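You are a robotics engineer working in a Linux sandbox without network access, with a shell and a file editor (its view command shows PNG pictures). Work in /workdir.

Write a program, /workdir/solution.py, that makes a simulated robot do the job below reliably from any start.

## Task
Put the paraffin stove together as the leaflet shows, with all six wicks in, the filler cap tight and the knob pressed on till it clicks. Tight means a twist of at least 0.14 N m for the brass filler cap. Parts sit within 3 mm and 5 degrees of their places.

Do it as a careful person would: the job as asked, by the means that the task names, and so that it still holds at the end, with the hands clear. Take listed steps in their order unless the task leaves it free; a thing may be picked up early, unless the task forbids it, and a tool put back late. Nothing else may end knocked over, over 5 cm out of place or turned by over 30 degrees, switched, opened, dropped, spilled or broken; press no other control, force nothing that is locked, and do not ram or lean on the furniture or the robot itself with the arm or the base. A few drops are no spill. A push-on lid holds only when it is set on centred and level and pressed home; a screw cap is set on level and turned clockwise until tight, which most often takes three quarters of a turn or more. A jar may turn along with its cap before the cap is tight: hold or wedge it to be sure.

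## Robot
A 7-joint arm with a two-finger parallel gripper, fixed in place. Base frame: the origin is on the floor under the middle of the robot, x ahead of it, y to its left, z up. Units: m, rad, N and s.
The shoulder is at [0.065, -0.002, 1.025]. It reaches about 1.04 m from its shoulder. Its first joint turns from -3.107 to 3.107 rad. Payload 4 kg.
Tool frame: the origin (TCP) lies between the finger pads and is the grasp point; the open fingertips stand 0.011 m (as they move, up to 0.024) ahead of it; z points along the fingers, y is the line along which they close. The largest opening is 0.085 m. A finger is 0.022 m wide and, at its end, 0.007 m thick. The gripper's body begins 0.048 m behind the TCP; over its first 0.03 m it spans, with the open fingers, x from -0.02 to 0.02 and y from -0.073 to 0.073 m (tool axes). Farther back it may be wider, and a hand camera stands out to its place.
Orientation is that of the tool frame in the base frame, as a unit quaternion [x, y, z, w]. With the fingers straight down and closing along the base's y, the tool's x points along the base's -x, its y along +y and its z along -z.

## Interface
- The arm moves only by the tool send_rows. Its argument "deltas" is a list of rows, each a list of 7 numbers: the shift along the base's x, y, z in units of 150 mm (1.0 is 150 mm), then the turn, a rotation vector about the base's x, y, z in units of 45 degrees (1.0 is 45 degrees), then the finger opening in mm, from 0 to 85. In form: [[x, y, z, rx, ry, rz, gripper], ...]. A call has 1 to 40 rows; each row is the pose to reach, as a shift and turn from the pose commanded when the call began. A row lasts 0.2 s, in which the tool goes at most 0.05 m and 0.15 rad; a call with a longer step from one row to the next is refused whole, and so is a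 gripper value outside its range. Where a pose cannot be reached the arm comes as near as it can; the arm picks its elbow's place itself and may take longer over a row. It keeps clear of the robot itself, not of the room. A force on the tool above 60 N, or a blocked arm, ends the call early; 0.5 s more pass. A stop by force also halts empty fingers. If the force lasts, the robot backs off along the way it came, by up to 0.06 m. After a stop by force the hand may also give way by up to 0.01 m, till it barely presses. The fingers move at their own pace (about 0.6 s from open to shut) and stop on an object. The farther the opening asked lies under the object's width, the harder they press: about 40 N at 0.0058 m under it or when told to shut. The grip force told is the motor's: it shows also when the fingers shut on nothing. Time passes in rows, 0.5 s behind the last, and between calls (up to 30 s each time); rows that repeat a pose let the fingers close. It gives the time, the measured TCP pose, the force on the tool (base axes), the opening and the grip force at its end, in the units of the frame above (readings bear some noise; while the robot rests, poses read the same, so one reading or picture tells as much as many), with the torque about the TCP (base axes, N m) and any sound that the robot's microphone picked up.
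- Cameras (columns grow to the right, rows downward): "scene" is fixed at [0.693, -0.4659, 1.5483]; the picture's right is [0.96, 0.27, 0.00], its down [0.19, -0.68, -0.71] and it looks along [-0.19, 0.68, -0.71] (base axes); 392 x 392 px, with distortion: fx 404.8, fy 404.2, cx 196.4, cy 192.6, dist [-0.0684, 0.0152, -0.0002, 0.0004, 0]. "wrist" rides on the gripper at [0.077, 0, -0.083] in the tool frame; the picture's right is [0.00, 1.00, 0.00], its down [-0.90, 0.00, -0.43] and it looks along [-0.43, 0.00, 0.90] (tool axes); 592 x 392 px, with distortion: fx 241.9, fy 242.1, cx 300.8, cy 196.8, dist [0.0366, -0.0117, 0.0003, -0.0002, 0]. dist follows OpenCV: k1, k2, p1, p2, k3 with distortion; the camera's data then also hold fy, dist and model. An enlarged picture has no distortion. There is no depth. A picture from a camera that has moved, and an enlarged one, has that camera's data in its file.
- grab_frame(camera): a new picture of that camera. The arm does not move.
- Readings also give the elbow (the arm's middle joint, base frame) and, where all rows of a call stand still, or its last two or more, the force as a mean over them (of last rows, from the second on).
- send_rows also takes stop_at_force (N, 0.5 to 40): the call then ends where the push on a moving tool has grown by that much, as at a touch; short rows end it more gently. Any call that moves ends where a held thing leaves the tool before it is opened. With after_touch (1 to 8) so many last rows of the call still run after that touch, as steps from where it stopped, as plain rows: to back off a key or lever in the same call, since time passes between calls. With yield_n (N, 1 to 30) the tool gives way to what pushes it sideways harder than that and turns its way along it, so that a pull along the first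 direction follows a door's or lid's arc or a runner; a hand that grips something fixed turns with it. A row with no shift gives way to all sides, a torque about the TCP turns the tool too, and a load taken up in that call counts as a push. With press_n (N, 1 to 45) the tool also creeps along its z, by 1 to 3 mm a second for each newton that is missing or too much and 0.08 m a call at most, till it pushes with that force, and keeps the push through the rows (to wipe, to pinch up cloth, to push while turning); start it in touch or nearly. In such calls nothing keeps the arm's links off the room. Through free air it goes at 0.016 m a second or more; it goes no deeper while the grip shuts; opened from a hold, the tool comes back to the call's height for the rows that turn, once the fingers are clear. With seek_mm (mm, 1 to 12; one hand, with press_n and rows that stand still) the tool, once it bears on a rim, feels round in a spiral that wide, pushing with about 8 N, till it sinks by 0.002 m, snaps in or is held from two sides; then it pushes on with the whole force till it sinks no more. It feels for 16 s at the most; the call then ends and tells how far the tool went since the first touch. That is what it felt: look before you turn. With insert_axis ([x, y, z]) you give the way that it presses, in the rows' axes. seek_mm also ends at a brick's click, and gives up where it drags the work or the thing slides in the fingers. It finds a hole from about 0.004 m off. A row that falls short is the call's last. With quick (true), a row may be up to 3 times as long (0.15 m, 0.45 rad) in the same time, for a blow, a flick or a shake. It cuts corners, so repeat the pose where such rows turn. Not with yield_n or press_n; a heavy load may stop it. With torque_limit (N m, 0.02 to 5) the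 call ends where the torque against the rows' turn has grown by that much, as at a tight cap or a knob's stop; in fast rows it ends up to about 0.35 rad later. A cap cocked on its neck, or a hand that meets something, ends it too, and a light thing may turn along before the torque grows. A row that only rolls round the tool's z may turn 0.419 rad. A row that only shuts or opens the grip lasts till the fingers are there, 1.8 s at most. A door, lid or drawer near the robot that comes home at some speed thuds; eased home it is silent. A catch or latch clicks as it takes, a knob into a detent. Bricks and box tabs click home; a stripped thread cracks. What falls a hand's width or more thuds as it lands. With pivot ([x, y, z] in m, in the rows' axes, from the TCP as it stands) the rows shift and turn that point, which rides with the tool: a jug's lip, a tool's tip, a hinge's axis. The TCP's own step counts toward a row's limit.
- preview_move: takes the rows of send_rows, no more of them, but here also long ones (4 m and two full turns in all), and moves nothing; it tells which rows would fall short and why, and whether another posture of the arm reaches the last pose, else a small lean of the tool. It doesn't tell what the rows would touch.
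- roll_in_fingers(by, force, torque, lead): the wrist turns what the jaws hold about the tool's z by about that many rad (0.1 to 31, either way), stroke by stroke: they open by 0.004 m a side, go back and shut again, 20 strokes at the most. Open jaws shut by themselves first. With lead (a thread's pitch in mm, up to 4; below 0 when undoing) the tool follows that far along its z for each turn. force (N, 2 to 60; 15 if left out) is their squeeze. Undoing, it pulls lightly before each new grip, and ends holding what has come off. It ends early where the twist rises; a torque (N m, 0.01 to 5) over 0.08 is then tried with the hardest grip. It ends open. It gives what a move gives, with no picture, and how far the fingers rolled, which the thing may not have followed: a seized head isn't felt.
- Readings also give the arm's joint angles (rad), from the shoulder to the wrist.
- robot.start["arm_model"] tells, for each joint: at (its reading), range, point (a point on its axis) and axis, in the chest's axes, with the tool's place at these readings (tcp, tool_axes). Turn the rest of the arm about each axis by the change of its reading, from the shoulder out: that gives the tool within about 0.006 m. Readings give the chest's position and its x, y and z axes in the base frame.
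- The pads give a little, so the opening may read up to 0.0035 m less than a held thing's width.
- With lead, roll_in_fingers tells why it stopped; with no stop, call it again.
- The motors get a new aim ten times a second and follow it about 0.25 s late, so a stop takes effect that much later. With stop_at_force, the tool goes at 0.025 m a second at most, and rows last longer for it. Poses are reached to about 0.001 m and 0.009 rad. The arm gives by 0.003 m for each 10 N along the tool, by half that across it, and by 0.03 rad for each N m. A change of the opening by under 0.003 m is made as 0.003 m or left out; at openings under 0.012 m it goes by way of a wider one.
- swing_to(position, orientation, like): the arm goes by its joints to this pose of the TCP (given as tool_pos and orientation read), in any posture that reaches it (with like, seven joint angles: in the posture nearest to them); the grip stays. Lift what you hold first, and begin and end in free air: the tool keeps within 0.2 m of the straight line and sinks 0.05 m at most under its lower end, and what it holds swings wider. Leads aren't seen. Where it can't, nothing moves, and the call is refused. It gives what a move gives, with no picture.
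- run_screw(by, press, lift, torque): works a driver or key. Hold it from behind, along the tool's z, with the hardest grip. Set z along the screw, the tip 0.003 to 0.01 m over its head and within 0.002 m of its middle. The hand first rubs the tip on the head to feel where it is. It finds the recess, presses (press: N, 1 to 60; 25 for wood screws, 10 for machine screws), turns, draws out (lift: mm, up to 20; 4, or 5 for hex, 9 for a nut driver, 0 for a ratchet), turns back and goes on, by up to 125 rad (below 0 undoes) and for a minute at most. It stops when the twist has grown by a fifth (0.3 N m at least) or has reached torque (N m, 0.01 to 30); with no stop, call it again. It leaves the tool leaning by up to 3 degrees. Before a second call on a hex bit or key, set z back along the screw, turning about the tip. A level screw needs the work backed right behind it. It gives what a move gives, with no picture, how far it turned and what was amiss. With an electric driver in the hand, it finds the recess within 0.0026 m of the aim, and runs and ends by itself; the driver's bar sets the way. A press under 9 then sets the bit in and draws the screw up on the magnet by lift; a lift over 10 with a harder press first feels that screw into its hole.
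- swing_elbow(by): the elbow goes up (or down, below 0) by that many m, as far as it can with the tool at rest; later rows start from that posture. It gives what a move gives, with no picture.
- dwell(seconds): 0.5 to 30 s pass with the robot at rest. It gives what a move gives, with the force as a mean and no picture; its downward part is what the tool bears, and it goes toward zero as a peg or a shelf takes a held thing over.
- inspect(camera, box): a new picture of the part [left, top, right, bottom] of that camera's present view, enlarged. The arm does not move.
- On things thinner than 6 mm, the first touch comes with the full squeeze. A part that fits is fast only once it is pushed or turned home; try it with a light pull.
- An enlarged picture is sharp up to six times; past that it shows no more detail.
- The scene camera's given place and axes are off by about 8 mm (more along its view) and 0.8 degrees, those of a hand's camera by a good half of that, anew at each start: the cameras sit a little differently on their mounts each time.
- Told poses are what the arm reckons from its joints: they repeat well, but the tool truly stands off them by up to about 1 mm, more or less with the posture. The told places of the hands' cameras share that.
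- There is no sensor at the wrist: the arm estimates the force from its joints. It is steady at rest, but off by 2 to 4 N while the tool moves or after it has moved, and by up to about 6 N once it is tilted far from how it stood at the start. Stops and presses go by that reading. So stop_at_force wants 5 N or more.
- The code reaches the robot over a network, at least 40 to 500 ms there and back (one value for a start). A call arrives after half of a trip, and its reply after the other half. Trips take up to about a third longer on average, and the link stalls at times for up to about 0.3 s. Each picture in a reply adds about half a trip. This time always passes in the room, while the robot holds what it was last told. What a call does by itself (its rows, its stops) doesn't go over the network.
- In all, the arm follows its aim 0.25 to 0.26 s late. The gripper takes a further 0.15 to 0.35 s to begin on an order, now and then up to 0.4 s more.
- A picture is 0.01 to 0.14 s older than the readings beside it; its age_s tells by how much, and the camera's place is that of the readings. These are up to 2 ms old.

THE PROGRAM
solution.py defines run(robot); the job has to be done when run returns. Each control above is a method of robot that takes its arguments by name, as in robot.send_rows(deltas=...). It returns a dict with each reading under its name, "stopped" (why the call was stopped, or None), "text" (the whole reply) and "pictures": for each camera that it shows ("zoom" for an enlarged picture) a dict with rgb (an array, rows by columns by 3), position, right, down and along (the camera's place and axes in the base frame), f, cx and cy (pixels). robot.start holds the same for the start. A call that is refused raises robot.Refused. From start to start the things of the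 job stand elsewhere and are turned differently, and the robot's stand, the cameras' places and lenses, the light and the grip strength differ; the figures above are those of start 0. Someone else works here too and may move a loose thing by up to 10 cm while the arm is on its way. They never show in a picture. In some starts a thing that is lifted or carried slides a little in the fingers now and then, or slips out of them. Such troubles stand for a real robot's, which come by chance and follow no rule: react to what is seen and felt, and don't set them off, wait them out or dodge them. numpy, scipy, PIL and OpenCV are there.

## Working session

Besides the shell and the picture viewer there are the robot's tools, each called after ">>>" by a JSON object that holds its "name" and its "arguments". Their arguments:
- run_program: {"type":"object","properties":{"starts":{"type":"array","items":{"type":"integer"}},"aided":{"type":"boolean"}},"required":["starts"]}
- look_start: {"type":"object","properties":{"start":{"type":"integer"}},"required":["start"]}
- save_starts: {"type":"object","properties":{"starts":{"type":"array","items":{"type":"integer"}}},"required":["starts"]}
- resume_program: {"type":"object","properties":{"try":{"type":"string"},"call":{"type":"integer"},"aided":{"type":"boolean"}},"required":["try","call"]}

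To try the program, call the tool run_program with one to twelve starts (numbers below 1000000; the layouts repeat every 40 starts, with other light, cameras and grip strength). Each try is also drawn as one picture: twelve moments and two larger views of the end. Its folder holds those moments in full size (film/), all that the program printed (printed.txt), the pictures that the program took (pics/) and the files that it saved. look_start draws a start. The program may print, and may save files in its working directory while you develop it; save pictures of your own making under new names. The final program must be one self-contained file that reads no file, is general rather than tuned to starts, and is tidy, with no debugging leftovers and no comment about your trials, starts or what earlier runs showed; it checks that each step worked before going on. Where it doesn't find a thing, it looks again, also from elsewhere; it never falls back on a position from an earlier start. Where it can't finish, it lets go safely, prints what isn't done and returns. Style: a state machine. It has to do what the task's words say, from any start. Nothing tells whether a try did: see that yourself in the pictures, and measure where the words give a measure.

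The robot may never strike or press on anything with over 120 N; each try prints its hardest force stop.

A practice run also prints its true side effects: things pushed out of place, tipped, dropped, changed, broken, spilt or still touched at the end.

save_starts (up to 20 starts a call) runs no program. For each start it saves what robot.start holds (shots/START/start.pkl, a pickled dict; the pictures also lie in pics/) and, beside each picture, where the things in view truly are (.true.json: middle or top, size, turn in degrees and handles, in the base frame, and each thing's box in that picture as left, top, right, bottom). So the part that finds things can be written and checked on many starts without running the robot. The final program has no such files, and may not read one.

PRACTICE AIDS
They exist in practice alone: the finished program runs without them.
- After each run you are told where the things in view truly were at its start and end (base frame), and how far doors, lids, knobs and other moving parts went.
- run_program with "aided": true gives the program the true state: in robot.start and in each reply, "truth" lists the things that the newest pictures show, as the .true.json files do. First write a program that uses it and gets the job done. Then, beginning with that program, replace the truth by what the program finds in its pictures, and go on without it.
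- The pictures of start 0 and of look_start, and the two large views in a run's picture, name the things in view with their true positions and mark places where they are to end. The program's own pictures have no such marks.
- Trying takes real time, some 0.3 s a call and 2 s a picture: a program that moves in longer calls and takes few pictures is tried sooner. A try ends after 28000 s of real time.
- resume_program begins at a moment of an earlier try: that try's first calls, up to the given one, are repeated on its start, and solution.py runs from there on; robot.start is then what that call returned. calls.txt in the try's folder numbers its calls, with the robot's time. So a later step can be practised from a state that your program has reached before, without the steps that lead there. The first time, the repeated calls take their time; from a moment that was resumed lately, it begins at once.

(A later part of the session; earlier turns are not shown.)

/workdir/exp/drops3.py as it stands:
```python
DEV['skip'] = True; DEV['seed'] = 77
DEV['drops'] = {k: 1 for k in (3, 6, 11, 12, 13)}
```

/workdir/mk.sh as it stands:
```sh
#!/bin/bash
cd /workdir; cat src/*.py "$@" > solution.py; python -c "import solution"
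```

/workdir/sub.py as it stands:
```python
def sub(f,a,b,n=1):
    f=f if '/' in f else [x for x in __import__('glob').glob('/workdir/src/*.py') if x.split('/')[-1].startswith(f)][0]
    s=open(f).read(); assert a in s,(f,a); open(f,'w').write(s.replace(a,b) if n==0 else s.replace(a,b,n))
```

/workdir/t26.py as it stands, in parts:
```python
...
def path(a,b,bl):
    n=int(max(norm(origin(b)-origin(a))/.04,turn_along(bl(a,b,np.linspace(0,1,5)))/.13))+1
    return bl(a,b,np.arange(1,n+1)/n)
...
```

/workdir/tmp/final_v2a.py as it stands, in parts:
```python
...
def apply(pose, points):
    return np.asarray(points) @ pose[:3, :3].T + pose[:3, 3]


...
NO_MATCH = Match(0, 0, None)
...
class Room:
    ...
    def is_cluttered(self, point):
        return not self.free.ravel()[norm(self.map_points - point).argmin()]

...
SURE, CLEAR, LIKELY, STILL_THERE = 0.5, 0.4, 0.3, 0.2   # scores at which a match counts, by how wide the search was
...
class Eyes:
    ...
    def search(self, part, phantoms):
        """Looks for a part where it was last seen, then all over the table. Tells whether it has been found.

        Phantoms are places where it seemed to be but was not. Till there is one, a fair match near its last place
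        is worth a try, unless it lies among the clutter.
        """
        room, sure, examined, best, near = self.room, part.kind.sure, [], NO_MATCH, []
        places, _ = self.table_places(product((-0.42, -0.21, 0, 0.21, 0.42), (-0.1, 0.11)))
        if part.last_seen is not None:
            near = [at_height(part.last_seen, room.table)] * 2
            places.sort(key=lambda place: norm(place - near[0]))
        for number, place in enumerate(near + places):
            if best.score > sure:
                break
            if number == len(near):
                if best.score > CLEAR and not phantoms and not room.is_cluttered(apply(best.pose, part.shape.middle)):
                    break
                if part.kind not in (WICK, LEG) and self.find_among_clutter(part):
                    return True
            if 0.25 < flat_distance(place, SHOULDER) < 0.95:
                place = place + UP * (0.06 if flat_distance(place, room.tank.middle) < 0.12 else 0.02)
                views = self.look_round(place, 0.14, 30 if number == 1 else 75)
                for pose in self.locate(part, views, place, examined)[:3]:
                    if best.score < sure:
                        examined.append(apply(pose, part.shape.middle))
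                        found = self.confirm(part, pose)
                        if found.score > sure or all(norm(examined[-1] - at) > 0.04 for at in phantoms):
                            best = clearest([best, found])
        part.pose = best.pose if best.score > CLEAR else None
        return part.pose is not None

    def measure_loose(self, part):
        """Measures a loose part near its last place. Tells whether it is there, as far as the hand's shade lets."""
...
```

```bash
cd /workdir; cat src/f_room.py
```

```text
# ---------------------------------------------------------------- the room

class Thing:
    """Something on the table. Its pose is None while it is not known where it is."""

    def __init__(self, kind):
        self.kind, self.shape = kind, kind.shape
        self.pose = None
        self.last_seen = None   # where its middle was when it got lost
        self.base = None        # the tank or rack that it stands in
        self.step = None        # the step on whose seat it sits

    @property
    def rods(self):
        return place_rods(self.pose, self.shape.rods)

    @property
    def skin(self):
        return apply(self.pose, self.shape.skin)

    @property
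    def middle(self):
        return apply(self.pose, self.shape.middle)

    def lose(self):
        if self.pose is not None:
            self.last_seen = self.middle
        self.pose = self.base = self.step = None


class Ground:
    """Maps of the table with these things on it: how high they rise, and how far it is from bare table's border."""

    STEP = 2.5 * MM

    def __init__(self, room, things):
        self.table, self.corner = room.table, room.map_points[0, :2]
        free = cv2.resize(room.free.astype(np.uint8), None, fx=MAP_STEP / self.STEP, fy=MAP_STEP / self.STEP)
        self.heights = np.full(free.shape, room.table, np.float32)
        for thing in things:
            points = apply(thing.pose, thing.shape.surface(0.8 * self.STEP))
            np.maximum.at(self.heights, self._cells(points), points[:, 2])
        bare = (free > 0) & ~ndimage.binary_fill_holes(self.heights > room.table + MM)
        self.clearances = ndimage.distance_transform_edt(bare) * self.STEP
        self.on_table = free > 0

    def _cells(self, points):
        cells = np.clip((points[..., :2] - self.corner) / self.STEP + 0.5, 0, len(self.heights) - 1).astype(int)
        return cells[..., 0], cells[..., 1]

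    def lifts(self, points, shifts=NO_SHIFT, heights=None):
        """For each level shift of these points: how far they have to rise to rest on the ground."""
        heights, strides = self.heights if heights is None else heights, (len(self.heights), 1)
        cells, steps = np.transpose(self._cells(points)), np.round(shifts[:, :2] / self.STEP).astype(int)
        under = heights.take((cells @ strides)[:, None] + steps @ strides, mode="clip")
        return (under - points[:, 2:].astype(np.float32)).max(0, initial=-np.inf)

    @cached_property
    def props(self):
        """How high the ground rises at or just beside each place."""
        return cv2.dilate(self.heights, np.ones((5, 5)))

    def rests(self, underside, pose, shape, shifts, step):
        """Those of the level shifts of a shape at which it has support at both ends, each with the lift onto it."""
        middle = apply(pose, shape.middle)
        shifts = shifts[self.on_table[self._cells(middle + shifts)]]
        lifts = self.lifts(underside, shifts)
        ahead = (underside - middle) @ compass(bearing(axis(pose))) > 0
        for half in (underside[ahead], underside[~ahead]):
            held_up = self.lifts(half, shifts, self.props) > lifts - 2.5 * step
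            shifts, lifts = shifts[held_up], lifts[held_up]
        return shifts + np.outer(lifts, UP)

    def clearance(self, points):
        return self.clearances[self._cells(points)]

    def hazard(self, points):
        """How bad it would be if something fell at these places: least on bare table, most beside the table."""
        return np.exp(-self.clearance(points) / 0.03) + 4 * ~self.on_table[self._cells(points)]


MAP_STEP = 0.01


class Room:
    """What is known of the table and the things on it."""

    def __init__(self):
        self.table = 0.74       # the usual height, till it is measured
        self.tank, self.rack = Thing(TANK), Thing(RACK)
        self.parts = [Thing(step.kind) for step in STEPS]
        self.clutter = NO_RODS  # a fence round all that is not part of the job
        self.map_points = self.free = None

    def known(self, without=()):
        return [t for t in (self.tank, self.rack, *self.parts) if t.pose is not None and t not in without]

    def rods(self, without=()):
        return np.vstack([NO_RODS, *(thing.rods for thing in self.known(without))])

    def obstacles(self, without=()):
        return np.vstack([self.rods(without), self.clutter])

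    def ground(self, without=()):
        return Ground(self, self.known(without))

    def relocate(self, thing, pose):
        """Gives a thing a new pose and takes along what stands in it."""
        for part in self.parts:
            if part.base is thing:
                part.pose = pose @ inverse(thing.pose) @ part.pose
        thing.pose = pose

    def seated(self, kind=None):
        return [part for part in self.parts if part.step is not None and kind in (None, part.kind)]

    def loose(self, kind=None):
        return [part for part in self.parts if part.step is None and kind in (None, part.kind)]

    def open_steps(self, kind=None):
        taken = [part.step for part in self.seated()]
        return [step for step in STEPS if kind in (None, step.kind) and not any(step is other for other in taken)]

    def stove(self):
        """The shape of the tank with all that sits on it, less what lies in the dark at the foot of the chimney."""
        shape = Shape()
        for thing in (self.tank, *self.seated()):
            shape.include(thing.shape, inverse(self.tank.pose) @ thing.pose)
        if self.seated(CHIMNEY):
            shape.edges, shape.paints = (marks[(norm(marks[:, :2]) > 57.5 * MM) | (marks[:, 2] > 130 * MM)]
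                                         for marks in (shape.edges, shape.paints))
        return shape

    def seat(self, step):
        """Where the step's part belongs. The pan support goes where the ring truly lies."""
        seat = self.tank.pose @ frame(step.seat * MM)
        for ring in self.seated(RING) if step.kind is PAN else ():
            seat[:2, 3] = ring.pose[:2, 3]
        return seat

    def is_on_seat(self, pose, step):
        seat, symmetry = self.seat(step), step.kind.symmetry
        off = origin(pose) - origin(seat)
        off[2] -= np.clip(off[2], -step.sink * MM, 0)
        return (norm(off) < 2.6 * MM and tilt_of(pose) < 4 * DEG
                and (not symmetry or abs(wrap(yaw(pose) - yaw(seat), symmetry)) < 4 * DEG))

    def empty_holes(self):
        """The poses of things that would stand in the rack's empty holes."""
        holes = [] if self.rack.pose is None else rack_holes(self.rack.pose)
        return [hole for hole in holes if all(flat_distance(origin(hole), origin(part.pose)) > 0.015
                                              for part in self.parts if part.base is self.rack)]

    def nests_for(self, kind):
        """The poses of a part of this kind on each free seat and in each empty hole."""
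        seats = [moved(self.seat(step), -UP * sunk * MM) for step in self.open_steps(kind) for sunk in {0, step.sink}]
        return seats + (self.empty_holes() if kind in (WICK, LEG) else [])

    def rods_beside(self, thing):
        return self.rods(without=[thing, *(part for part in self.parts if part.base is thing)])

    def has_space_for(self, thing, pose, slack=2.5 * MM):
        """Whether a thing at this pose would keep out of the table and of all other things."""
        points = apply(pose, thing.shape.surface(thing.shape.extent / 6))
        depths = np.minimum(rod_distances(points, self.rods_beside(thing)).min(1), points[:, 2] - self.table)
        return np.percentile(depths, 10) > -slack

    def stands_apart(self, thing, pose, slack=2.5 * MM):
        """Whether a thing at this pose would have space, and would not stand within another."""
        columns = columns_over(self.rods_beside(thing))
        return (norm(columns[:, :2] - pose[:2, 3]) > columns[:, 2]).all() and self.has_space_for(thing, pose, slack)

    def is_cluttered(self, point):
        return not self.free.ravel()[norm(self.map_points - point).argmin()]

    def map_clutter(self, views):
        """Fences off whatever else stands on the table, as high as the pictures allow it to be."""
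        levels = np.arange(0, 0.31, 0.02)
        points = grid(0.7, MAP_STEP) + at_height(origin(self.tank.pose), self.table)
        square = (round(len(points) ** 0.5),) * 2
        rods = self.rods()
        columns = columns_over(rods)
        spans = norm(points[:, None, :2] - columns[:, :2])
        gaps = (spans - columns[:, 2]).min(1)
        seeds = points[(gaps > 0.012) & (gaps < 0.024)]
        empty, seen = np.zeros((len(levels), len(points)), bool), np.zeros(len(points), bool)
        for view in views:
            visible = view.shown(seeds, rods)
            bare = view.region_of(visible[COLOURS["grey"](*view.colours(visible).T)])
            red, _, blue = cv2.split(view.smooth)
            low = cv2.erode((red > 1.75 * blue + 5).astype(np.uint8), np.ones((3, 3))) > 0
            for k, level in enumerate(levels):
                pixels = view.project(points + UP * level)
                inside = np.nonzero(view.holds(pixels))[0]
                inside = inside[view.unhidden(points[inside] + UP * level, NO_RODS if k else rods)]
                across, down = pixels[inside].astype(int).T
                empty[k, inside] |= bare[down, across] | (low[down, across] & (k > 0))
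                seen[inside] |= k == 0
        shadows = (spans - 1.25 * columns[:, 2]).min(1) < 0.022
        free = (empty[0] | shadows).reshape(square)
        taken = ndimage.binary_opening(seen.reshape(square) & ~free, np.ones((3, 3)))
        fence = np.nonzero((taken & ndimage.binary_dilation(free, iterations=3)).ravel())[0]
        toward_robot = points[fence] + np.linspace(0.03, 0.3, 28)[:, None, None] * unit(SHOULDER - points[fence])
        cells = np.clip((toward_robot - points[0])[..., :2] / MAP_STEP, 0, square[0] - 1).round().astype(int)
        fence = fence[empty[0].reshape(square)[cells[..., 0], cells[..., 1]].any(0)]
        heights = np.where(empty.any(0), levels[empty.argmax(0)], levels[-1])
        self.clutter = np.array([[*points[k], *UP, heights[k], 0, MAP_STEP / 2] for k in fence]).reshape(-1, 9)
        bare = ndimage.binary_opening(empty[0].reshape(square), np.ones((2, 2))) | (gaps < 0).reshape(square)
        outline = cv2.convexHull(cv2.findNonZero(bare.astype(np.uint8)))
        within = cv2.fillConvexPoly(np.zeros(square, np.uint8), outline, 1) > 0
        self.map_points, self.free = points, ndimage.binary_closing(free, np.ones((3, 3))) & within


def rack_holes(pose):
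    return [pose @ frame(hole * MM) for hole in RACK_HOLES]


# ---------------------------------------------------------------- ways through the room

def crowding(balls, rods, table):
    """A cost that grows as these balls come near the rods or the table, and steeply once they would touch."""
    rods = rods[norm(rods[:, :2] - balls[0, :2]) < 0.27 + rods[:, 8] + rods[:, 6] * norm(rods[:, 3:5])]
    radii = balls[:, 3] / MM
    to_rods = rod_distances(balls[:, :3], rods).min(1, initial=1) / MM - radii
    to_table = np.where(radii > 6, (balls[:, 2] - table) / MM - radii, np.inf)
    nearness = np.maximum(1 - np.minimum(to_rods, to_table) / (7 + 0.6 * radii), 0).max()
    return 3 * nearness ** 2 + np.clip(max((np.maximum(radii / 4, 1) - to_rods).max(), 1 - to_table.min()), 0, 30)


def lift_needed(balls, columns, floor, margin):
    """How far these balls have to rise to be over the floor, and to pass over the columns with this margin."""
    columns = columns[norm(columns[:, :2] - balls[0, :2]) < 0.35 + columns[:, 2]]
    aside = norm(balls[:, None, :2] - columns[:, :2]) - columns[:, 2]
    room = (balls[:, 3:] + margin) ** 2 - np.maximum(aside, 0) ** 2
    rise = columns[:, 3] + np.sqrt(np.maximum(room, 0)) - balls[:, 2:3]
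    return max((floor + balls[:, 3] - balls[:, 2]).max(), rise[room > 0].max(initial=-np.inf))


def arch_over(heights, spacing):
    """Heights, at least those given, that rise once and sink once and are nowhere very steep."""
    apart = abs(np.subtract.outer(*[np.arange(len(heights))] * 2))
    raised = (heights - 1.5 * spacing * np.maximum(apart - 1, 0)).max(1)
    return np.minimum(np.maximum.accumulate(raised), np.maximum.accumulate(raised[::-1])[::-1])


def route(start, goal, balls, columns, table, spacing, ground=None):
    """Tool poses that lead from above the start, over everything, to above the goal.

    Given the ground, the way keeps the last ball, which stands for the load, over bare table where it can.
    """
    travel = (origin(goal) - origin(start))[:2]
    length = max(norm(travel), 0.2 * turn_along(blend(start, goal, np.linspace(0, 1, 5))))
    shares = np.linspace(0, 1, int(length / spacing) + 2)
    straight = blend(start, goal, shares)
    aside = compass(bearing(travel) + np.pi / 2) * min(0.3 * norm(travel), 0.1)
    lowest = balls[place_balls(start, balls)[:, 2].argmin(), :3]
    choices = []
    for early, late in sorted(product(range(-2, 3), repeat=2), key=norm):
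        bows = 3 * shares * (1 - shares) * (early * (1 - shares) + late * shares)
        poses = [moved(pose, aside * bow) for pose, bow in zip(straight, bows)]
        heights = np.array([pose[2, 3] + lift_needed(place_balls(pose, balls), columns, table + 0.035, 0.012)
                            for pose in poses])
        heights[[0, -1]] = np.maximum(heights[[0, -1]], (start[2, 3], goal[2, 3]))
        poses = [within_reach(moved(pose, UP * (z - pose[2, 3])), lowest)
                 for pose, z in zip(poses, arch_over(heights, spacing))]
        path = np.array([apply(pose, balls[-1, :3]) for pose in (start, *poses, goal)])
        hazard = ground.hazard(path[1:]) * (0.5 + 10 * (path[1:, 2] - table)) if ground else 0
        cost = (norm(np.diff(path, axis=0)) * (0.5 + hazard)).sum()
        out_of_reach = sum(np.isinf(strain(pose)) for pose in poses[1:])
        choices.append((cost + out_of_reach, poses))
        if not ground and not out_of_reach and heights.max() < table + 0.38:
            break
    return min(choices, key=lambda choice: choice[0])[1]


def viewpoint(point, distance, heading, arm, room, slant=16 * DEG):
    """A tool pose from which the wrist camera looks down on a point, clear of the fingers, with about this heading."""
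    sight_line = apply(frame(rotvec=(0, -12 * DEG, 0)), UP)
    rods, balls, choices = room.obstacles(), hand_balls(arm.opening), []
    for turn, pitch, extra in product(np.arange(-90, 91, 15) * DEG, np.arange(0, 51, 8) * DEG, (0, 0.06, 0.12)):
        tool = hand_down((0, 0, 0), heading + turn, pitch)
        tool = moved(tool, point - apply(tool, origin(arm.camera_in_tool) + sight_line * (distance + extra)))
        choices.append((strain(tool) + 1.5 * abs(turn) + 3 * abs(pitch - slant) + 12 * extra, tool))
    cost, tool = cheapest(choices, lambda pose: 3 * crowding(place_balls(pose, balls + (0, 0, 0, 0.02)), rods, 0))
    if np.isinf(cost):
        raise Trouble("there is no place to look from")
    return tool


def cheapest(choices, surcharge, bound=np.inf):
    """Of these pairs of a cost and a choice, the one that is cheapest with its surcharge, if it is under the bound."""
    best = (bound, None)
    for cost, choice in sorted(choices, key=lambda pair: pair[0]):
        if cost >= best[0]:
            break
        best = min(best, (cost + surcharge(choice), choice), key=lambda pair: pair[0])
    return best


# ---------------------------------------------------------------- how to grip a part, and where to take it

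OPEN_BY, RELEASE_BY = 14 * MM, 9 * MM   # how much wider than a part the jaws are on the way to it, and on leaving it
STEEPEST = 56 * DEG                     # between the fingers and the vertical
SLIGHT_ROLLS = (-7, 7, 173, 187)        # degrees about a lying part, at which both fingers still get low beside it
EASY_RANGE = 0.68                       # from the shoulder; a part that lies farther off is hard to get at

# held: the part's pose in the tool's frame once the jaws are shut. Grips of one family hold the part alike.
Grip = namedtuple("Grip", "tool held width opening family")
Setting = namedtuple("Setting", "tool on_seat")


def turns_by(period):
    return np.arange(0, 2 * np.pi - 1e-6, period or 15 * DEG)


def resting(shape, rotvec):
    """The shape, turned, with its middle over the origin and its lowest point level with it."""
    pose = frame(rotvec=rotvec) @ frame(-shape.middle)
    return moved(pose, -UP * apply(pose, shape.skin)[:, 2].min())


def finger_corners(width, spare):
    """Points at the fingertips, in the tool's frame, while the jaws close on this width from so much wider."""
    return np.array([(x, side * (width / 2 + gap), fingertip(width)) for x in (-0.011, 0, 0.011) for side in (-1, 1)
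                     for gap in (2 * MM, spare / 2, spare / 2 + 6 * MM)])


class Planner:
    """Finds how to take a part to its seat or, failing that, to a place from where it can be taken there."""

    def __init__(self, room, part, step, failed, detours):
        self.room, self.part, self.kind, self.failed, self.detours = room, part, part.kind, failed, detours
        self.rods, self.ground = room.obstacles(without=[part]), room.ground(without=[part])
        lifts = range(0, step.drop + 1, 7) if step else []
        self.seats = [(0.05 * lift, moved(room.seat(step), UP * lift * MM)) for lift in lifts]

    def crowding(self, tool, opening):
        """How crowded the hand is at a pose and on the way by which it comes there."""
        balls = hand_balls(opening)
        balls = place_balls(tool, np.vstack([balls, balls[::2] - (0, 0, 0.03, 0)]))
        return crowding(balls, self.rods, self.room.table)

    def awkwardness(self, tool):
        """What a pose costs the arm, and more if one like it has gone wrong."""
        alike = [other for other in self.failed
                 if norm(origin(other) - origin(tool)) < 0.04 and turn_along([tool, other]) < 0.5]
        return strain(tool) + min(strain(drawn_back(tool, 0.04)), 3) + 2 * len(alike)

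    def hands_on(self, pose, hold, leans):
        """For each way to take a hold from above: its lean and turn, the tool's pose, and the part's in the tool."""
        turns = turns_by(self.kind.grip_turn)
        if not self.kind.symmetry and tilt_of(pose) > 3 * DEG:
            pose, turns = pose @ spin(bearing(pose[2])), np.r_[turns, np.multiply(SLIGHT_ROLLS, DEG)]
        contact = np.multiply(hold.contact, MM)
        slew = turned(np.eye(4), np.multiply(hold.slew, DEG), contact)
        for lean in leans:
            if hold.leans[0] <= abs(lean) <= hold.leans[1]:
                own = frame(contact, (hold.roll * DEG, 0, 0)) @ hand_down((0, 0, 0), 0, lean * DEG)
                own = own @ frame(UP * (GRIP_DEPTH - fingertip(hold.width * MM)))
                for turn in turns:
                    tool = pose @ spin(turn) @ slew @ own
                    if -tool[2, 2] > np.cos(STEEPEST):
                        yield lean, turn, tool, inverse(spin(turn) @ own)

    def grips(self, pose, leans=range(-175, 181, 5), spares=(OPEN_BY, OPEN_BY / 2)):
        """Ways to grip the part at a pose, each with what it costs in itself."""
        kind = self.kind
        for (number, hold), spare in product(enumerate(kind.holds), spares):
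            width = hold.width * MM
            corners = finger_corners(width, spare)
            for lean, turn, tool, held in self.hands_on(pose, hold, leans):
                lift = max(self.ground.lifts(apply(tool, corners))[0] + np.clip(width / 8, MM, 2.5 * MM), 0)
                if lift < (6 + 6.5 * np.sin(tilt_of(tool))) * MM:
                    cost = hold.cost + 3 * (spare < OPEN_BY) + 0.02 * abs(lean - kind.lean / DEG)
                    shallow = max(lift / MM - 6 - 6.5 * abs(tool[2, 0]), 0)
                    cost += 0.1 * lift / MM + 3 * abs(tool[2, 1]) * (lift > 0) + 5 * shallow
                    family = (lean, number, turn if kind.symmetry else 0, round(lift / 0.004))
                    grip = Grip(moved(tool, UP * lift), moved(held, -tool[2, :3] * lift), width, width + spare, family)
                    yield cost + self.awkwardness(grip.tool), grip

    def free_spots(self, count):
        """Places on bare table near the part and in easy reach, each with a cost."""
        points = self.room.map_points
        costs = (40 * np.maximum(self.kind.shape.extent + 0.06 - self.ground.clearance(points), 0)
                 + norm((points - self.part.middle)[:, :2])
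                 + 15 * np.maximum(abs(norm((points - SHOULDER)[:, :2]) - 0.54) - 0.08, 0))
        for _ in range(count):
            spot = points[costs.argmin()]
            yield costs.min(), spot
            costs[norm(points - spot) < 0.07] = np.inf

    @cached_property
    def resting_places(self):
        """Poses on bare table, each with a cost that includes that of a grip which takes the part on from there."""
        shape, best = self.kind.shape, []
        for tilt in self.kind.tilts[self.kind is LEG:]:
            places, quarters = [], round(tilt / 90)
            for (cost, spot), turn in product(self.free_spots(14), turns_by(30 * DEG) if quarters == 1 else [0.0]):
                pose = moved(resting(shape, compass(turn) * tilt * DEG), spot)
                if self.ground.clearance(apply(pose, shape.skin)).min() > 0.012:
                    grips = list(self.grips(pose, ([0, 15], [45, 55], [135])[quarters], [OPEN_BY]))
                    cost += cheapest(grips, lambda grip: 1.5 * self.crowding(grip.tool, grip.opening), 12)[0]
                    places.append((cost + (4, 7, 22)[quarters] + 3 * self.detours, pose))
            best += sorted(places, key=lambda place: place[0])[:30 if quarters == 1 else 3]
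        return best

    def setting_among(self, goals, held, width, on_seat, bound):
        best, corners = (bound, None), finger_corners(width, RELEASE_BY)
        for cost, pose in sorted(goals, key=lambda goal: goal[0]):
            if cost < best[0]:
                choices = []
                for tool in [pose @ spin(turn) @ inverse(held) for turn in turns_by(self.kind.symmetry)]:
                    if -tool[2, 2] > np.cos(STEEPEST):
                        fall = max(self.room.table - 1.5 * MM - apply(tool, corners)[:, 2].min(), 0)
                        tool, backward = moved(tool, UP * fall), on_seat * max(-pitch_of(tool) / DEG - 5, 0)
                        choices.append((cost + self.awkwardness(tool) + fall / MM + 0.15 * backward,
                                        Setting(tool, on_seat)))
                found = cheapest(choices, lambda setting: self.crowding(setting.tool, width + RELEASE_BY), best[0])
                best = found if found[1] else best
        return best

    def best_setting(self, held, width, bound=np.inf, aside=False):
        """The cost of setting down a part that is held so, and how to do it; on bare table if it is to go aside."""
        direct = self.setting_among([] if aside else self.seats, held, width, True, bound)
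        detour = self.setting_among(self.resting_places if direct[0] > 4 else [], held, width, False, direct[0])
        return detour if detour[1] else direct

    def best_grip(self):
        """The cost of the best grip with what follows from it, and the grip."""
        settings = {}

        def surcharge(grip):
            cost = self.crowding(grip.tool, grip.opening)
            if cost < 10 and grip.family not in settings:
                settings[grip.family] = self.best_setting(grip.held, grip.width, 40)[0]
            return 1.5 * cost + settings[grip.family] if cost < 10 else np.inf

        poses = [self.part.pose] + [self.kind.shape.flipped(self.part.pose)] * self.kind.reversible
        return cheapest([choice for pose in poses for choice in self.grips(pose)], surcharge, 40)

    def shoves(self):
        """Pairs of tool poses between which the shut fingers push the part toward more room, each with a cost."""
        points, corners = apply(self.part.pose, self.kind.shape.surface(4 * MM)), finger_corners(0, 0)
        rods = self.rods[rod_distances(self.part.middle, self.rods) < self.kind.shape.extent + 0.08]

        def gaps(shift):
            return rod_distances(points + shift, rods).min(1, initial=0.03)

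        for ahead, length in product(circle(24), (0.015, 0.035)):
            if min(gaps(ahead * length * share).min() for share in (0.3, 0.6, 1)) < min(gaps(0).min(), 0) - 2 * MM:
                continue
            gain = gaps(ahead * length).mean() - gaps(0).mean()
            ranges = [max(flat_distance(self.part.middle + ahead * way, SHOULDER), EASY_RANGE) for way in (0, length)]
            gain += (ranges[0] - ranges[1]) / 4
            cost = self.ground.hazard(self.part.middle + ahead * (length + 0.02)) - 400 * gain
            struck = points[abs((points - self.part.middle) @ np.cross(UP, ahead)) < 7 * MM]
            rear = self.part.middle + ahead * ((struck - self.part.middle) @ ahead).min()
            for heading, lean in product(turns_by(90 * DEG) + bearing(ahead), grid(15 * DEG, 15 * DEG)):
                tool = frame(rear, lean) @ hand_down((0, 0, 0), heading) @ frame(-UP * fingertip(0))
                tips = apply(tool, corners)
                back = ahead * ((rear - tips) @ ahead).min()
                shifts = np.linspace(back - ahead * 5 * MM, back + ahead * length, 8)
                lift = max(self.ground.lifts(tips, shifts).max(), points[:, 2].min() - tips[:, 2].min()) + 2 * MM
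                if rear[2] + lift < struck[:, 2].max() - 3 * MM:
                    tools = [moved(tool, shift + UP * lift) for shift in shifts[[0, -1]]]
                    yield cost + 3 * norm(lean) + self.awkwardness(tools[0]), tools

    def best_shove(self):
        def surcharge(tools):
            cost = max(self.crowding(tool, 0) for tool in blend(*tools, np.linspace(0, 1, 5)))
            return cost if cost < 7 else np.inf

        return cheapest(self.shoves(), surcharge, 12)[1]
```

```bash
cd /workdir; cat src/d_view.py
```

```text
# ---------------------------------------------------------------- pictures

def fingertip(width):
    """How far the fingertips stand ahead of the TCP at this opening."""
    return np.sqrt(0.0575 ** 2 - (width / 2 - 0.0057) ** 2) - 0.033


def finger_boxes(width):
    """Boxes in the tool frame round what the wrist camera sees of the hand."""
    tip, half = fingertip(width), width / 2
    links = [[[-0.014, max(half - 0.008, 0.003), -0.1], [0.014, half + out * MM, tip - back * MM]]
             for out, back in ((16, 38), (33, 44), (40, 51), (47, 59), (56, 66))]
    one_side = np.array([
        [[-0.012, half - 0.0005, tip - 0.040], [0.012, half + 0.008, tip + 0.001]],
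        [[-0.008, half, tip - 0.040], [0.008, half + 0.015, tip - 0.004]],
        [[-0.030, 0.0, -0.1], [0.030, 0.04, -0.066]], *links])
    return np.vstack([one_side, one_side * [1, -1, 1]])


def between_pads(points, width):
    """Which of these points in the tool frame lie between the finger pads."""
    return (abs(points - UP * (fingertip(width) - 0.019)) < (0.011, width / 2 + 0.002, 0.018)).all(-1)


# Points on edges in a shape's frame and in the camera's, with their normals in the picture, their cues, and how much
# of their length shows.
Edges = namedtuple("Edges", "points local normals cues weights")

NO_RODS = np.zeros((0, 9))
WHITE = 300     # the tone toward which a colour cast fades


class Mount:
    """What has been learnt about a camera."""

    def __init__(self):
        self.offset = np.eye(4)     # where it truly sits, seen from where the robot tells that it sits
        self.anchor = None          # edges of the hand in a picture: points in the tool's frame, planes and weights
        self.gains = np.ones(3)     # what takes the colour cast out of its red, green and blue

    def balance(self, grey):
        """Sets the gains from the colour in which something grey shows."""
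        cast = np.log((grey + 1) / (WHITE - grey) / (1.02, 1.05, 0.94))
        self.gains = np.exp(-0.8 * np.clip(cast - cast.mean(), -0.3, 0.3))


class View:
    """A picture, with its camera and the hand that shows in it."""

    def __init__(self, picture, mount, tool=None, width=None):
        self.rgb = picture["rgb"]
        self.focal, self.centre = picture["f"], np.array([picture["cx"], picture["cy"]])
        self.size = np.array(self.rgb.shape[1::-1])
        self.told = frame(picture["position"])
        u, _, vt = np.linalg.svd(np.transpose([picture["right"], picture["down"], picture["along"]]))
        self.told[:3, :3] = u @ vt
        self.mount, self.tool, self.width = mount, tool, width
        self._layers = {}

    @property
    def camera(self):
        return self.told @ self.mount.offset

    @cached_property
    def smooth(self):
        tones, gains = cv2.GaussianBlur(self.rgb.astype(np.float32), (0, 0), 1.1), self.mount.gains.astype(np.float32)
        return tones * gains / (1 + (gains - 1) * tones / WHITE)

    @cached_property
    def _edges(self):
        """The picture's edge pixels, and the direction across each in units of a bin."""
        tone = np.sqrt(self.smooth + 10) * 250
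        dx, dy = cv2.Sobel(tone, -1, 1, 0), cv2.Sobel(tone, -1, 0, 1)
        xx, xy, yy = (dx * dx).sum(2), (dx * dy).sum(2), (dy * dy).sum(2)
        strength = np.sqrt(xx + yy)
        across = np.arctan2(2 * xy, xx - yy) / 2
        floor = np.clip(np.percentile(strength, 25), 30, 150)
        slope = [np.clip(strength * part(across), -32000, 32000).astype(np.int16) for part in (np.cos, np.sin)]
        return cv2.Canny(*slope, 2.5 * floor, 5 * floor, L2gradient=True) > 0, across * EDGE_BINS / np.pi

    def region_of(self, seeds):
        """The smooth patches of the picture in which these points lie."""
        tone = np.log(cv2.GaussianBlur(self.smooth, (0, 0), 0.8) + 25)
        slope = norm(np.dstack([cv2.Sobel(tone, -1, 1, 0), cv2.Sobel(tone, -1, 0, 1)])) / 8
        smooth = cv2.erode((slope < 0.035).astype(np.uint8), np.ones((3, 3)))
        labels = cv2.connectedComponents(smooth, connectivity=4)[1]
        pixels = self.project(seeds)
        columns, rows = pixels[self.holds(pixels)].astype(int).T
        votes = np.bincount(labels[rows, columns], minlength=labels.max() + 1)
        votes[0] = 0
        return cv2.dilate((votes >= 4)[labels].astype(np.uint8), np.ones((5, 5))) > 0

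    def layer(self, index):
        """Each pixel's distance from the nearest edge of one direction, or from the nearest pixel of one colour."""
        if index not in self._layers:
            if index < EDGE_BINS:
                edges, across = self._edges
                marked = edges & (abs(wrap(across - index, EDGE_BINS)) < 0.85)
            else:
                marked = list(COLOURS.values())[index - EDGE_BINS](*cv2.split(self.smooth))
            self._layers[index] = np.minimum(cv2.distanceTransform((~marked).astype(np.uint8), cv2.DIST_L2, 3), 999)
        return self._layers[index]

    def pixels(self, local):
        """Where points given in the camera's frame fall in the picture."""
        return local[..., :2] / np.maximum(local[..., 2:], 1e-3) * self.focal + self.centre

    def project(self, points):
        return self.pixels(apply(inverse(self.camera), points))

    def holds(self, pixels, margin=2):
        return ((pixels >= margin) & (pixels < self.size - 1 - margin)).all(-1)

    def colours(self, points):
        columns, rows = np.clip(self.project(points), 0, self.size - 1).astype(int).T
        return self.smooth[rows, columns]

    def tones(self, points):
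        """How bright the picture is at these points."""
        return self.colours(points).sum(1)

    def shown(self, points, rods=NO_RODS):
        """Those of these points that are in view, past the hand and these solids."""
        return points[self.holds(self.project(points)) & self.unhidden(points, rods)]

    def on_plane(self, pixels, z):
        """The points at height z that these pixels show."""
        rays = np.c_[(pixels - self.centre) / self.focal, np.ones(len(pixels))] @ self.camera[:3, :3].T
        return origin(self.camera) + rays * (z - self.camera[2, 3]) / np.minimum(rays[:, 2:], -1e-3)

    def unhidden(self, points, rods):
        """Which points neither the hand nor one of these solids hides."""
        eye = origin(self.camera)
        hidden = behind_rods(points, eye, rods)
        if self.tool is not None:
            to_tool = inverse(self.tool)
            hidden |= behind_boxes(apply(to_tool, points), apply(to_tool, eye), finger_boxes(self.width))
        return ~hidden

    def edges_of(self, shape, pose, blockers):
        """The edges of a shape that are not hidden."""
        eye = apply(inverse(pose), origin(self.camera))
        edges = shape.edges_from(eye)
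        edges = edges[~behind_rods(edges[:, 0:3] + shape.dark * (edges[:, 0:3] - eye), eye, shape.rods)]
        edges = edges[self.unhidden(apply(pose, edges[:, 0:3]), blockers)]
        to_camera = inverse(self.camera) @ pose
        local = apply(to_camera, edges[:, 0:3])
        sight_plane = np.cross(unit(local), edges[:, 3:6] @ to_camera[:3, :3].T)
        sight_plane *= np.sign((sight_plane * (edges[:, 6:9] @ to_camera[:3, :3].T)).sum(1) + 1e-12)[:, None]
        return Edges(edges[:, 0:3], local, unit(sight_plane[:, :2]), edges[:, 9:12], norm(sight_plane))

    def paints_of(self, shape, pose, blockers):
        """The colour marks of a shape that are neither hidden nor in the fingers' shade: their points and layers."""
        paints = np.vstack([shape.paints, shape.halos_from(apply(inverse(pose), origin(self.camera)))])
        seen = self.unhidden(apply(pose, paints[:, :3]), np.vstack([place_rods(pose, shape.rods), blockers]))
        if self.tool is not None:
            seen &= ~between_pads(apply(inverse(self.tool) @ pose, paints[:, :3]), min(self.width, 0.012))
        return paints[seen, :3], paints[seen, 3].astype(int)

    def agreement(self, points, layers, weights, poses, tolerance):
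        """For each pose of these marks: the weight of those that agree with the picture, and of those in it."""
        hits, counts = np.zeros(len(poses)), np.zeros(len(poses))
        to_camera = np.tensordot(inverse(self.camera)[:3], poses.T, (1, 1)).astype(np.float32)
        points, weights = np.c_[points, np.ones(len(points))].astype(np.float32), weights.astype(np.float32)
        for index in np.unique(layers):
            (x, y, z), weight = points[layers == index] @ to_camera, weights[layers == index]
            scale = np.float32(self.focal) / np.maximum(z, 1e-3)
            u, v = x * scale + np.float32(self.centre[0]), y * scale + np.float32(self.centre[1])
            distance = cv2.remap(self.layer(index), u, v, cv2.INTER_NEAREST, borderValue=-1)
            limit = np.float32(tolerance) * scale * (1 if index < EDGE_BINS else 0.5) + 1.2
            inside = distance >= 0
            hits += weight @ (np.maximum(1 - (distance / limit) ** 2, 0) * inside)
            counts += weight @ inside
        return np.array([hits, counts])

    def find_edges(self, pixels, normals, cues, reach):
        """Looks along each normal, up to reach pixels either way, for an edge: its offset, and a weight."""
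        steps = np.arange(-np.ceil(reach) - 1, np.ceil(reach) + 1.1, 0.5)
        line = (pixels[:, None] + steps[:, None] * normals[:, None]).astype(np.float32)
        colours = cv2.remap(self.smooth, line[..., 0], line[..., 1], cv2.INTER_LINEAR)
        fall = (colours[:, :-4] - colours[:, 4:]) / 2
        strength = np.where(cues.any(1)[:, None], (fall * cues[:, None]).sum(2), norm(fall) * 0.8)
        before, here, after = strength[:, :-2], strength[:, 1:-1], strength[:, 2:]
        steps = steps[3:-3]
        peaks = (here >= before) & (here > after) & (here > 1.2)
        merit = np.sqrt(np.maximum(here, 0)) * peaks * np.exp(-0.7 * (steps / reach) ** 2)
        best = np.arange(len(pixels)), merit.argmax(1)
        bend = np.minimum(before[best] - 2 * here[best] + after[best], -1e-6)
        offsets = steps[best[1]] + 0.25 * (before[best] - after[best]) / bend * peaks[best]
        inside = self.holds(line[:, 0]) & self.holds(line[:, -1])
        return offsets, peaks[best] * inside * np.minimum(here[best] / 5, 1)


# ---------------------------------------------------------------- finding shapes in pictures

NO_SHIFT = np.zeros((1, 3))
CELL = 0.09
PLAY_UNITS = np.repeat([MM, DEG], 3)
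SCATTER = np.vstack([np.zeros(6), np.random.default_rng(0).uniform(-1, 1, (6000, 6))])


class Match(namedtuple("Match", "score size pose")):
    """A pose of a shape, the share of its edges and colours that the pictures confirm, and how much of it shows."""

    @property
    def merit(self):
        return (self.score - 0.1) * self.size

    def outdoes(self, other):
        """Whether it explains the pictures better than a match that is somewhat likelier in itself."""
        return self.merit > 1.15 * other.merit + 1

    def beats(self, other):
        """Whether it explains the pictures clearly better than a match that is much likelier in itself."""
        return self.merit > 1.2 * other.merit + 5 and self.score > other.score + 0.15


NO_MATCH = Match(0, 0, None)


def best_of(matches):
    return max(matches, key=lambda found: found.merit, default=NO_MATCH)


def clearest(matches):
    return max(matches, key=lambda found: found.score, default=NO_MATCH)


def match_among(views, shape, pose, trials, tolerance, blockers):
    """The best of these trial poses, which all lie near a pose."""
    edge, paint = np.zeros((2, len(trials))), np.zeros((2, len(trials)))
    middles = trials[:, :3, :3] @ shape.middle + trials[:, :3, 3]
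    box = np.array(list(product(*zip(middles.min(0) - shape.extent, middles.max(0) + shape.extent))))
    for view in views:
        corners = view.project(box)
        if (corners.max(0) < 0).any() or (corners.min(0) > view.size).any():
            continue
        edges = view.edges_of(shape, pose, blockers)
        bins = np.round(np.arctan2(*edges.normals.T[::-1]) * EDGE_BINS / np.pi).astype(int) % EDGE_BINS
        edge += view.agreement(edges.points, bins, edges.weights, trials, tolerance)
        points, layers = view.paints_of(shape, pose, blockers)
        paint += view.agreement(points, layers, np.ones(len(layers)), trials, tolerance)
    few = 0.06 * (len(shape.edges) + 2 * len(shape.sides))
    scores = edge[0] / (edge[1] + few) * (paint[0] + 1) / (paint[1] + 1.5)
    best = scores.argmax()
    return Match(scores[best], edge[1, best], trials[best])


def match(views, shape, pose, shifts=NO_SHIFT, tolerance=0.7 * MM, blockers=NO_RODS):
    """Tries a shape at each shift from a pose and gives the best."""
    trials = np.tile(pose, (len(shifts), 1, 1))
    trials[:, :3, 3] += shifts
    return match_among(views, shape, pose, trials, tolerance, blockers)


def best_match(views, shape, poses, shifts=NO_SHIFT, tolerance=0.7 * MM, blockers=NO_RODS):
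    return best_of(match(views, shape, pose, shifts, tolerance, blockers) for pose in poses)


def hunt(views, shape, pose, spans, pivot, blockers=NO_RODS):
    """Closes in on a pose that is off by up to three shifts (mm) and three turns (degrees) in the frame pivot."""
    spans, on_pivot = spans * PLAY_UNITS, inverse(pivot) @ pose
    levers = np.r_[1, 1, 1, norm(np.cross(np.eye(3)[:, None], apply(on_pivot, shape.skin))).max(1)]
    sizes = MM * 1.15 ** np.arange(30)
    while True:
        counts = np.maximum(2 * spans * levers / sizes[:, None], 1).prod(1)
        size = sizes[np.argmax(counts < len(SCATTER) / 2)]
        offsets = SCATTER[:int(4 * counts[0]) + 20] * spans
        trials = frames(offsets[:, :3], offsets[:, 3:])
        found = match_among(views, shape, pivot @ on_pivot, pivot @ trials @ on_pivot, max(0.8 * size, MM), blockers)
        if size == sizes[0]:
            return found
        on_pivot = inverse(pivot) @ found.pose
        spans = np.minimum(spans, np.maximum(spans / 2, size / levers)) * 0.9


def sight(view, shape, pose, reach, blockers):
    """Pairs a shape's edge points with edges in a picture, each given as a plane through the camera."""
    edges = view.edges_of(shape, pose, blockers)
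    points, local, normals, cues, weights = (part[view.holds(view.pixels(edges.local))] for part in edges)
    if not len(points):
        return view, points, local, weights
    pixels, pixel_size = view.pixels(local), np.median(local[:, 2]) / view.focal
    offsets, strengths = view.find_edges(pixels, normals, cues, max(reach / pixel_size, 1.5))
    rays = (pixels + offsets[:, None] * normals - view.centre) / view.focal
    planes = unit(np.c_[normals, -(normals * rays).sum(1)])
    return view, points, planes, weights * strengths / (0.4 * MM + pixel_size) ** 2


def fit(views, shape, pose, play, pivot=None, blockers=NO_RODS, reaches=(1.5, 1, 0.6, 0.5), apparent=None):
    """Moves a shape till its edges lie on those in the pictures.

    play tells how far the pose may be off: three shifts (mm) and three turns (degrees) in the frame pivot.
    reaches tell how far (mm) edges are looked for in each round. Given the pose at which the shape appears in each
    single view, the camera's mount is fitted too.
    """
    pivot = pose if pivot is None else pivot
    mount = views[0].mount
    play = np.r_[play, (4, 4, 8, 0.6, 0.6, 0.6) if apparent else np.zeros(6)] * np.tile(PLAY_UNITS, 2)
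    change = np.r_[np.zeros(6), origin(mount.offset), rotvec_of(mount.offset)]
    fitted = pose
    for number, reach in enumerate(np.multiply(reaches, MM)):
        apart = apparent and number == 0
        sights = [sight(view, shape, apparent[k] if apart else fitted, reach, blockers) for k, view in enumerate(views)]
        for softness in (30, 10, 3, 1, 1, 1) if apart else (1, 1, 1, 1):
            matrix, vector = np.eye(12), -change / np.maximum(play, 1e-9) * (play > 0)
            for view, points, planes, weights in sights:
                to_camera = inverse(view.camera)
                local = apply(to_camera @ fitted, points)
                errors = (local * planes).sum(1)
                pivot_planes = planes @ (to_camera @ pivot)[:3, :3]
                levers = apply(inverse(pivot) @ fitted, points) - change[:3]
                slopes = play * np.c_[pivot_planes, np.cross(levers, pivot_planes), -planes, -np.cross(local, planes)]
                weighted = slopes.T * (weights / (1 + (3 * errors / reach / softness) ** 2))
                matrix, vector = matrix + weighted @ slopes, vector - weighted @ errors
                if apparent and mount.anchor:
                    points, planes, weights = mount.anchor
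                    local = apply(to_camera @ view.tool, points)
                    slopes = play * np.c_[np.zeros((len(points), 6)), -planes, -np.cross(local, planes)]
                    weighted = slopes.T * weights
                    matrix, vector = matrix + weighted @ slopes, vector - weighted @ (local * planes).sum(1)
            change += play * np.linalg.solve(matrix, vector)
            fitted = pivot @ frame(change[0:3], change[3:6]) @ inverse(pivot) @ pose
            if apparent:
                mount.offset = frame(change[6:9], change[9:12])
    return match(views, shape, fitted, blockers=blockers)


def scan(views, shape, stances, cells, step, count, ground=None, blockers=NO_RODS):
    """Tries a shape in each stance all over these cells, resting on the ground. Gives the best matches that differ."""
    found, best, square = [], [], grid(CELL / 2, step)
    for stance in stances:
        underside = shape.underside(stance, 1.6 * step) if ground else None
        for cell in cells:
            pose = moved(stance, cell)
            shifts = ground.rests(underside + cell, pose, shape, square, step) if ground else square
            if len(shifts):
                usual = shifts.mean(0)
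                found.append(match(views, shape, moved(pose, usual), shifts - usual, step * 0.7, blockers))
    for candidate in sorted(found, key=lambda other: -other.merit):
        if len(best) < count and all(shape.apart(candidate.pose, other.pose) > 5 * step for other in best):
            best.append(candidate)
    return best


def settle(views, shape, pose, reach, turn=0.0, blockers=NO_RODS):
    """Fits a thing that rests as in this pose, but may stand up to reach away and be turned up to turn."""
    step = max(reach / 12, 0.8 * MM)
    poses = [turned(pose, UP * angle, apply(pose, shape.middle)) for angle in np.arange(-turn, turn + 1e-6, 2 * DEG)]
    rough = best_match(views, shape, poses, grid(reach, step), max(step, 1.2 * MM), blockers).pose
    play = (3, 3, 0.3, 0, 0, 2 if turn else 0)
    stayed, shifted = (fit(views, shape, start, play, frame(apply(start, shape.middle)), blockers)
                       for start in (pose, rough))
    return stayed if stayed.score > shifted.score - 0.02 else shifted


def polish(views, shape, pose, step, spins, blockers):
    """Fits a thing in all its freedoms, from a pose that is off by a step or two and by any of these spins."""
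    cube = np.array(list(product((-1, -0.5, 0, 0.5, 1), repeat=3)))
    pose = best_match(views, shape, [pose @ spin(angle) for angle in spins], cube * step, step * 0.7, blockers).pose
    for size in (step, 0.6 * step, 0.35 * step):
        turns = grid(1, 1) * size / shape.extent * 1.3
        poses = [pose @ turned(np.eye(4), turn, shape.middle) for turn in turns]
        pose = best_match(views, shape, poses, cube * size * 1.5, max(size * 0.7, MM), blockers).pose
    play = (2, 2, 2, 4, 4, 3 if len(spins) > 1 else 0)
    return fit(views, shape, pose, play, pose @ frame(shape.middle), blockers)
```

```bash
cd /workdir; python - <<'E'
import sys; sys.path.insert(0,'/workdir')
from sub import sub
sub('g_','''        Phantoms are places where it seemed to be but was not. Till there is one, a fair match near its last place
        is worth a try, unless it lies among the clutter.
        """
        room, sure, examined, best, near = self.room, part.kind.sure, [], NO_MATCH, []
''','''        Phantoms are places where it seemed to be but was not. Till there is one, a fair match near its last place
        is worth a try, unless it lies among the clutter. A faint one there is taken if nothing better turns up.
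        """
        room, sure, examined, near = self.room, part.kind.sure, [], []
        best = nearby = NO_MATCH
''')
sub('g_','''                if best.score > CLEAR and not phantoms and not room.is_cluttered(apply(best.pose, part.shape.middle)):
                    break
''','''                if best.score > LIKELY and not room.is_cluttered(apply(best.pose, part.shape.middle)):
                    nearby = best
                if nearby.score > CLEAR and not phantoms:
                    break
''')
sub('g_','''        part.pose = best.pose if best.score > CLEAR else None
        return part.pose is not None

    def measure_loose''','''        part.pose = (best if best.score > CLEAR else nearby).pose
        return part.pose is not None

    def measure_loose''')
E
./mk.sh exp/hooks.py exp/drops3.py; awk 'length>120' src/*.py
```

```text
(no output)
```

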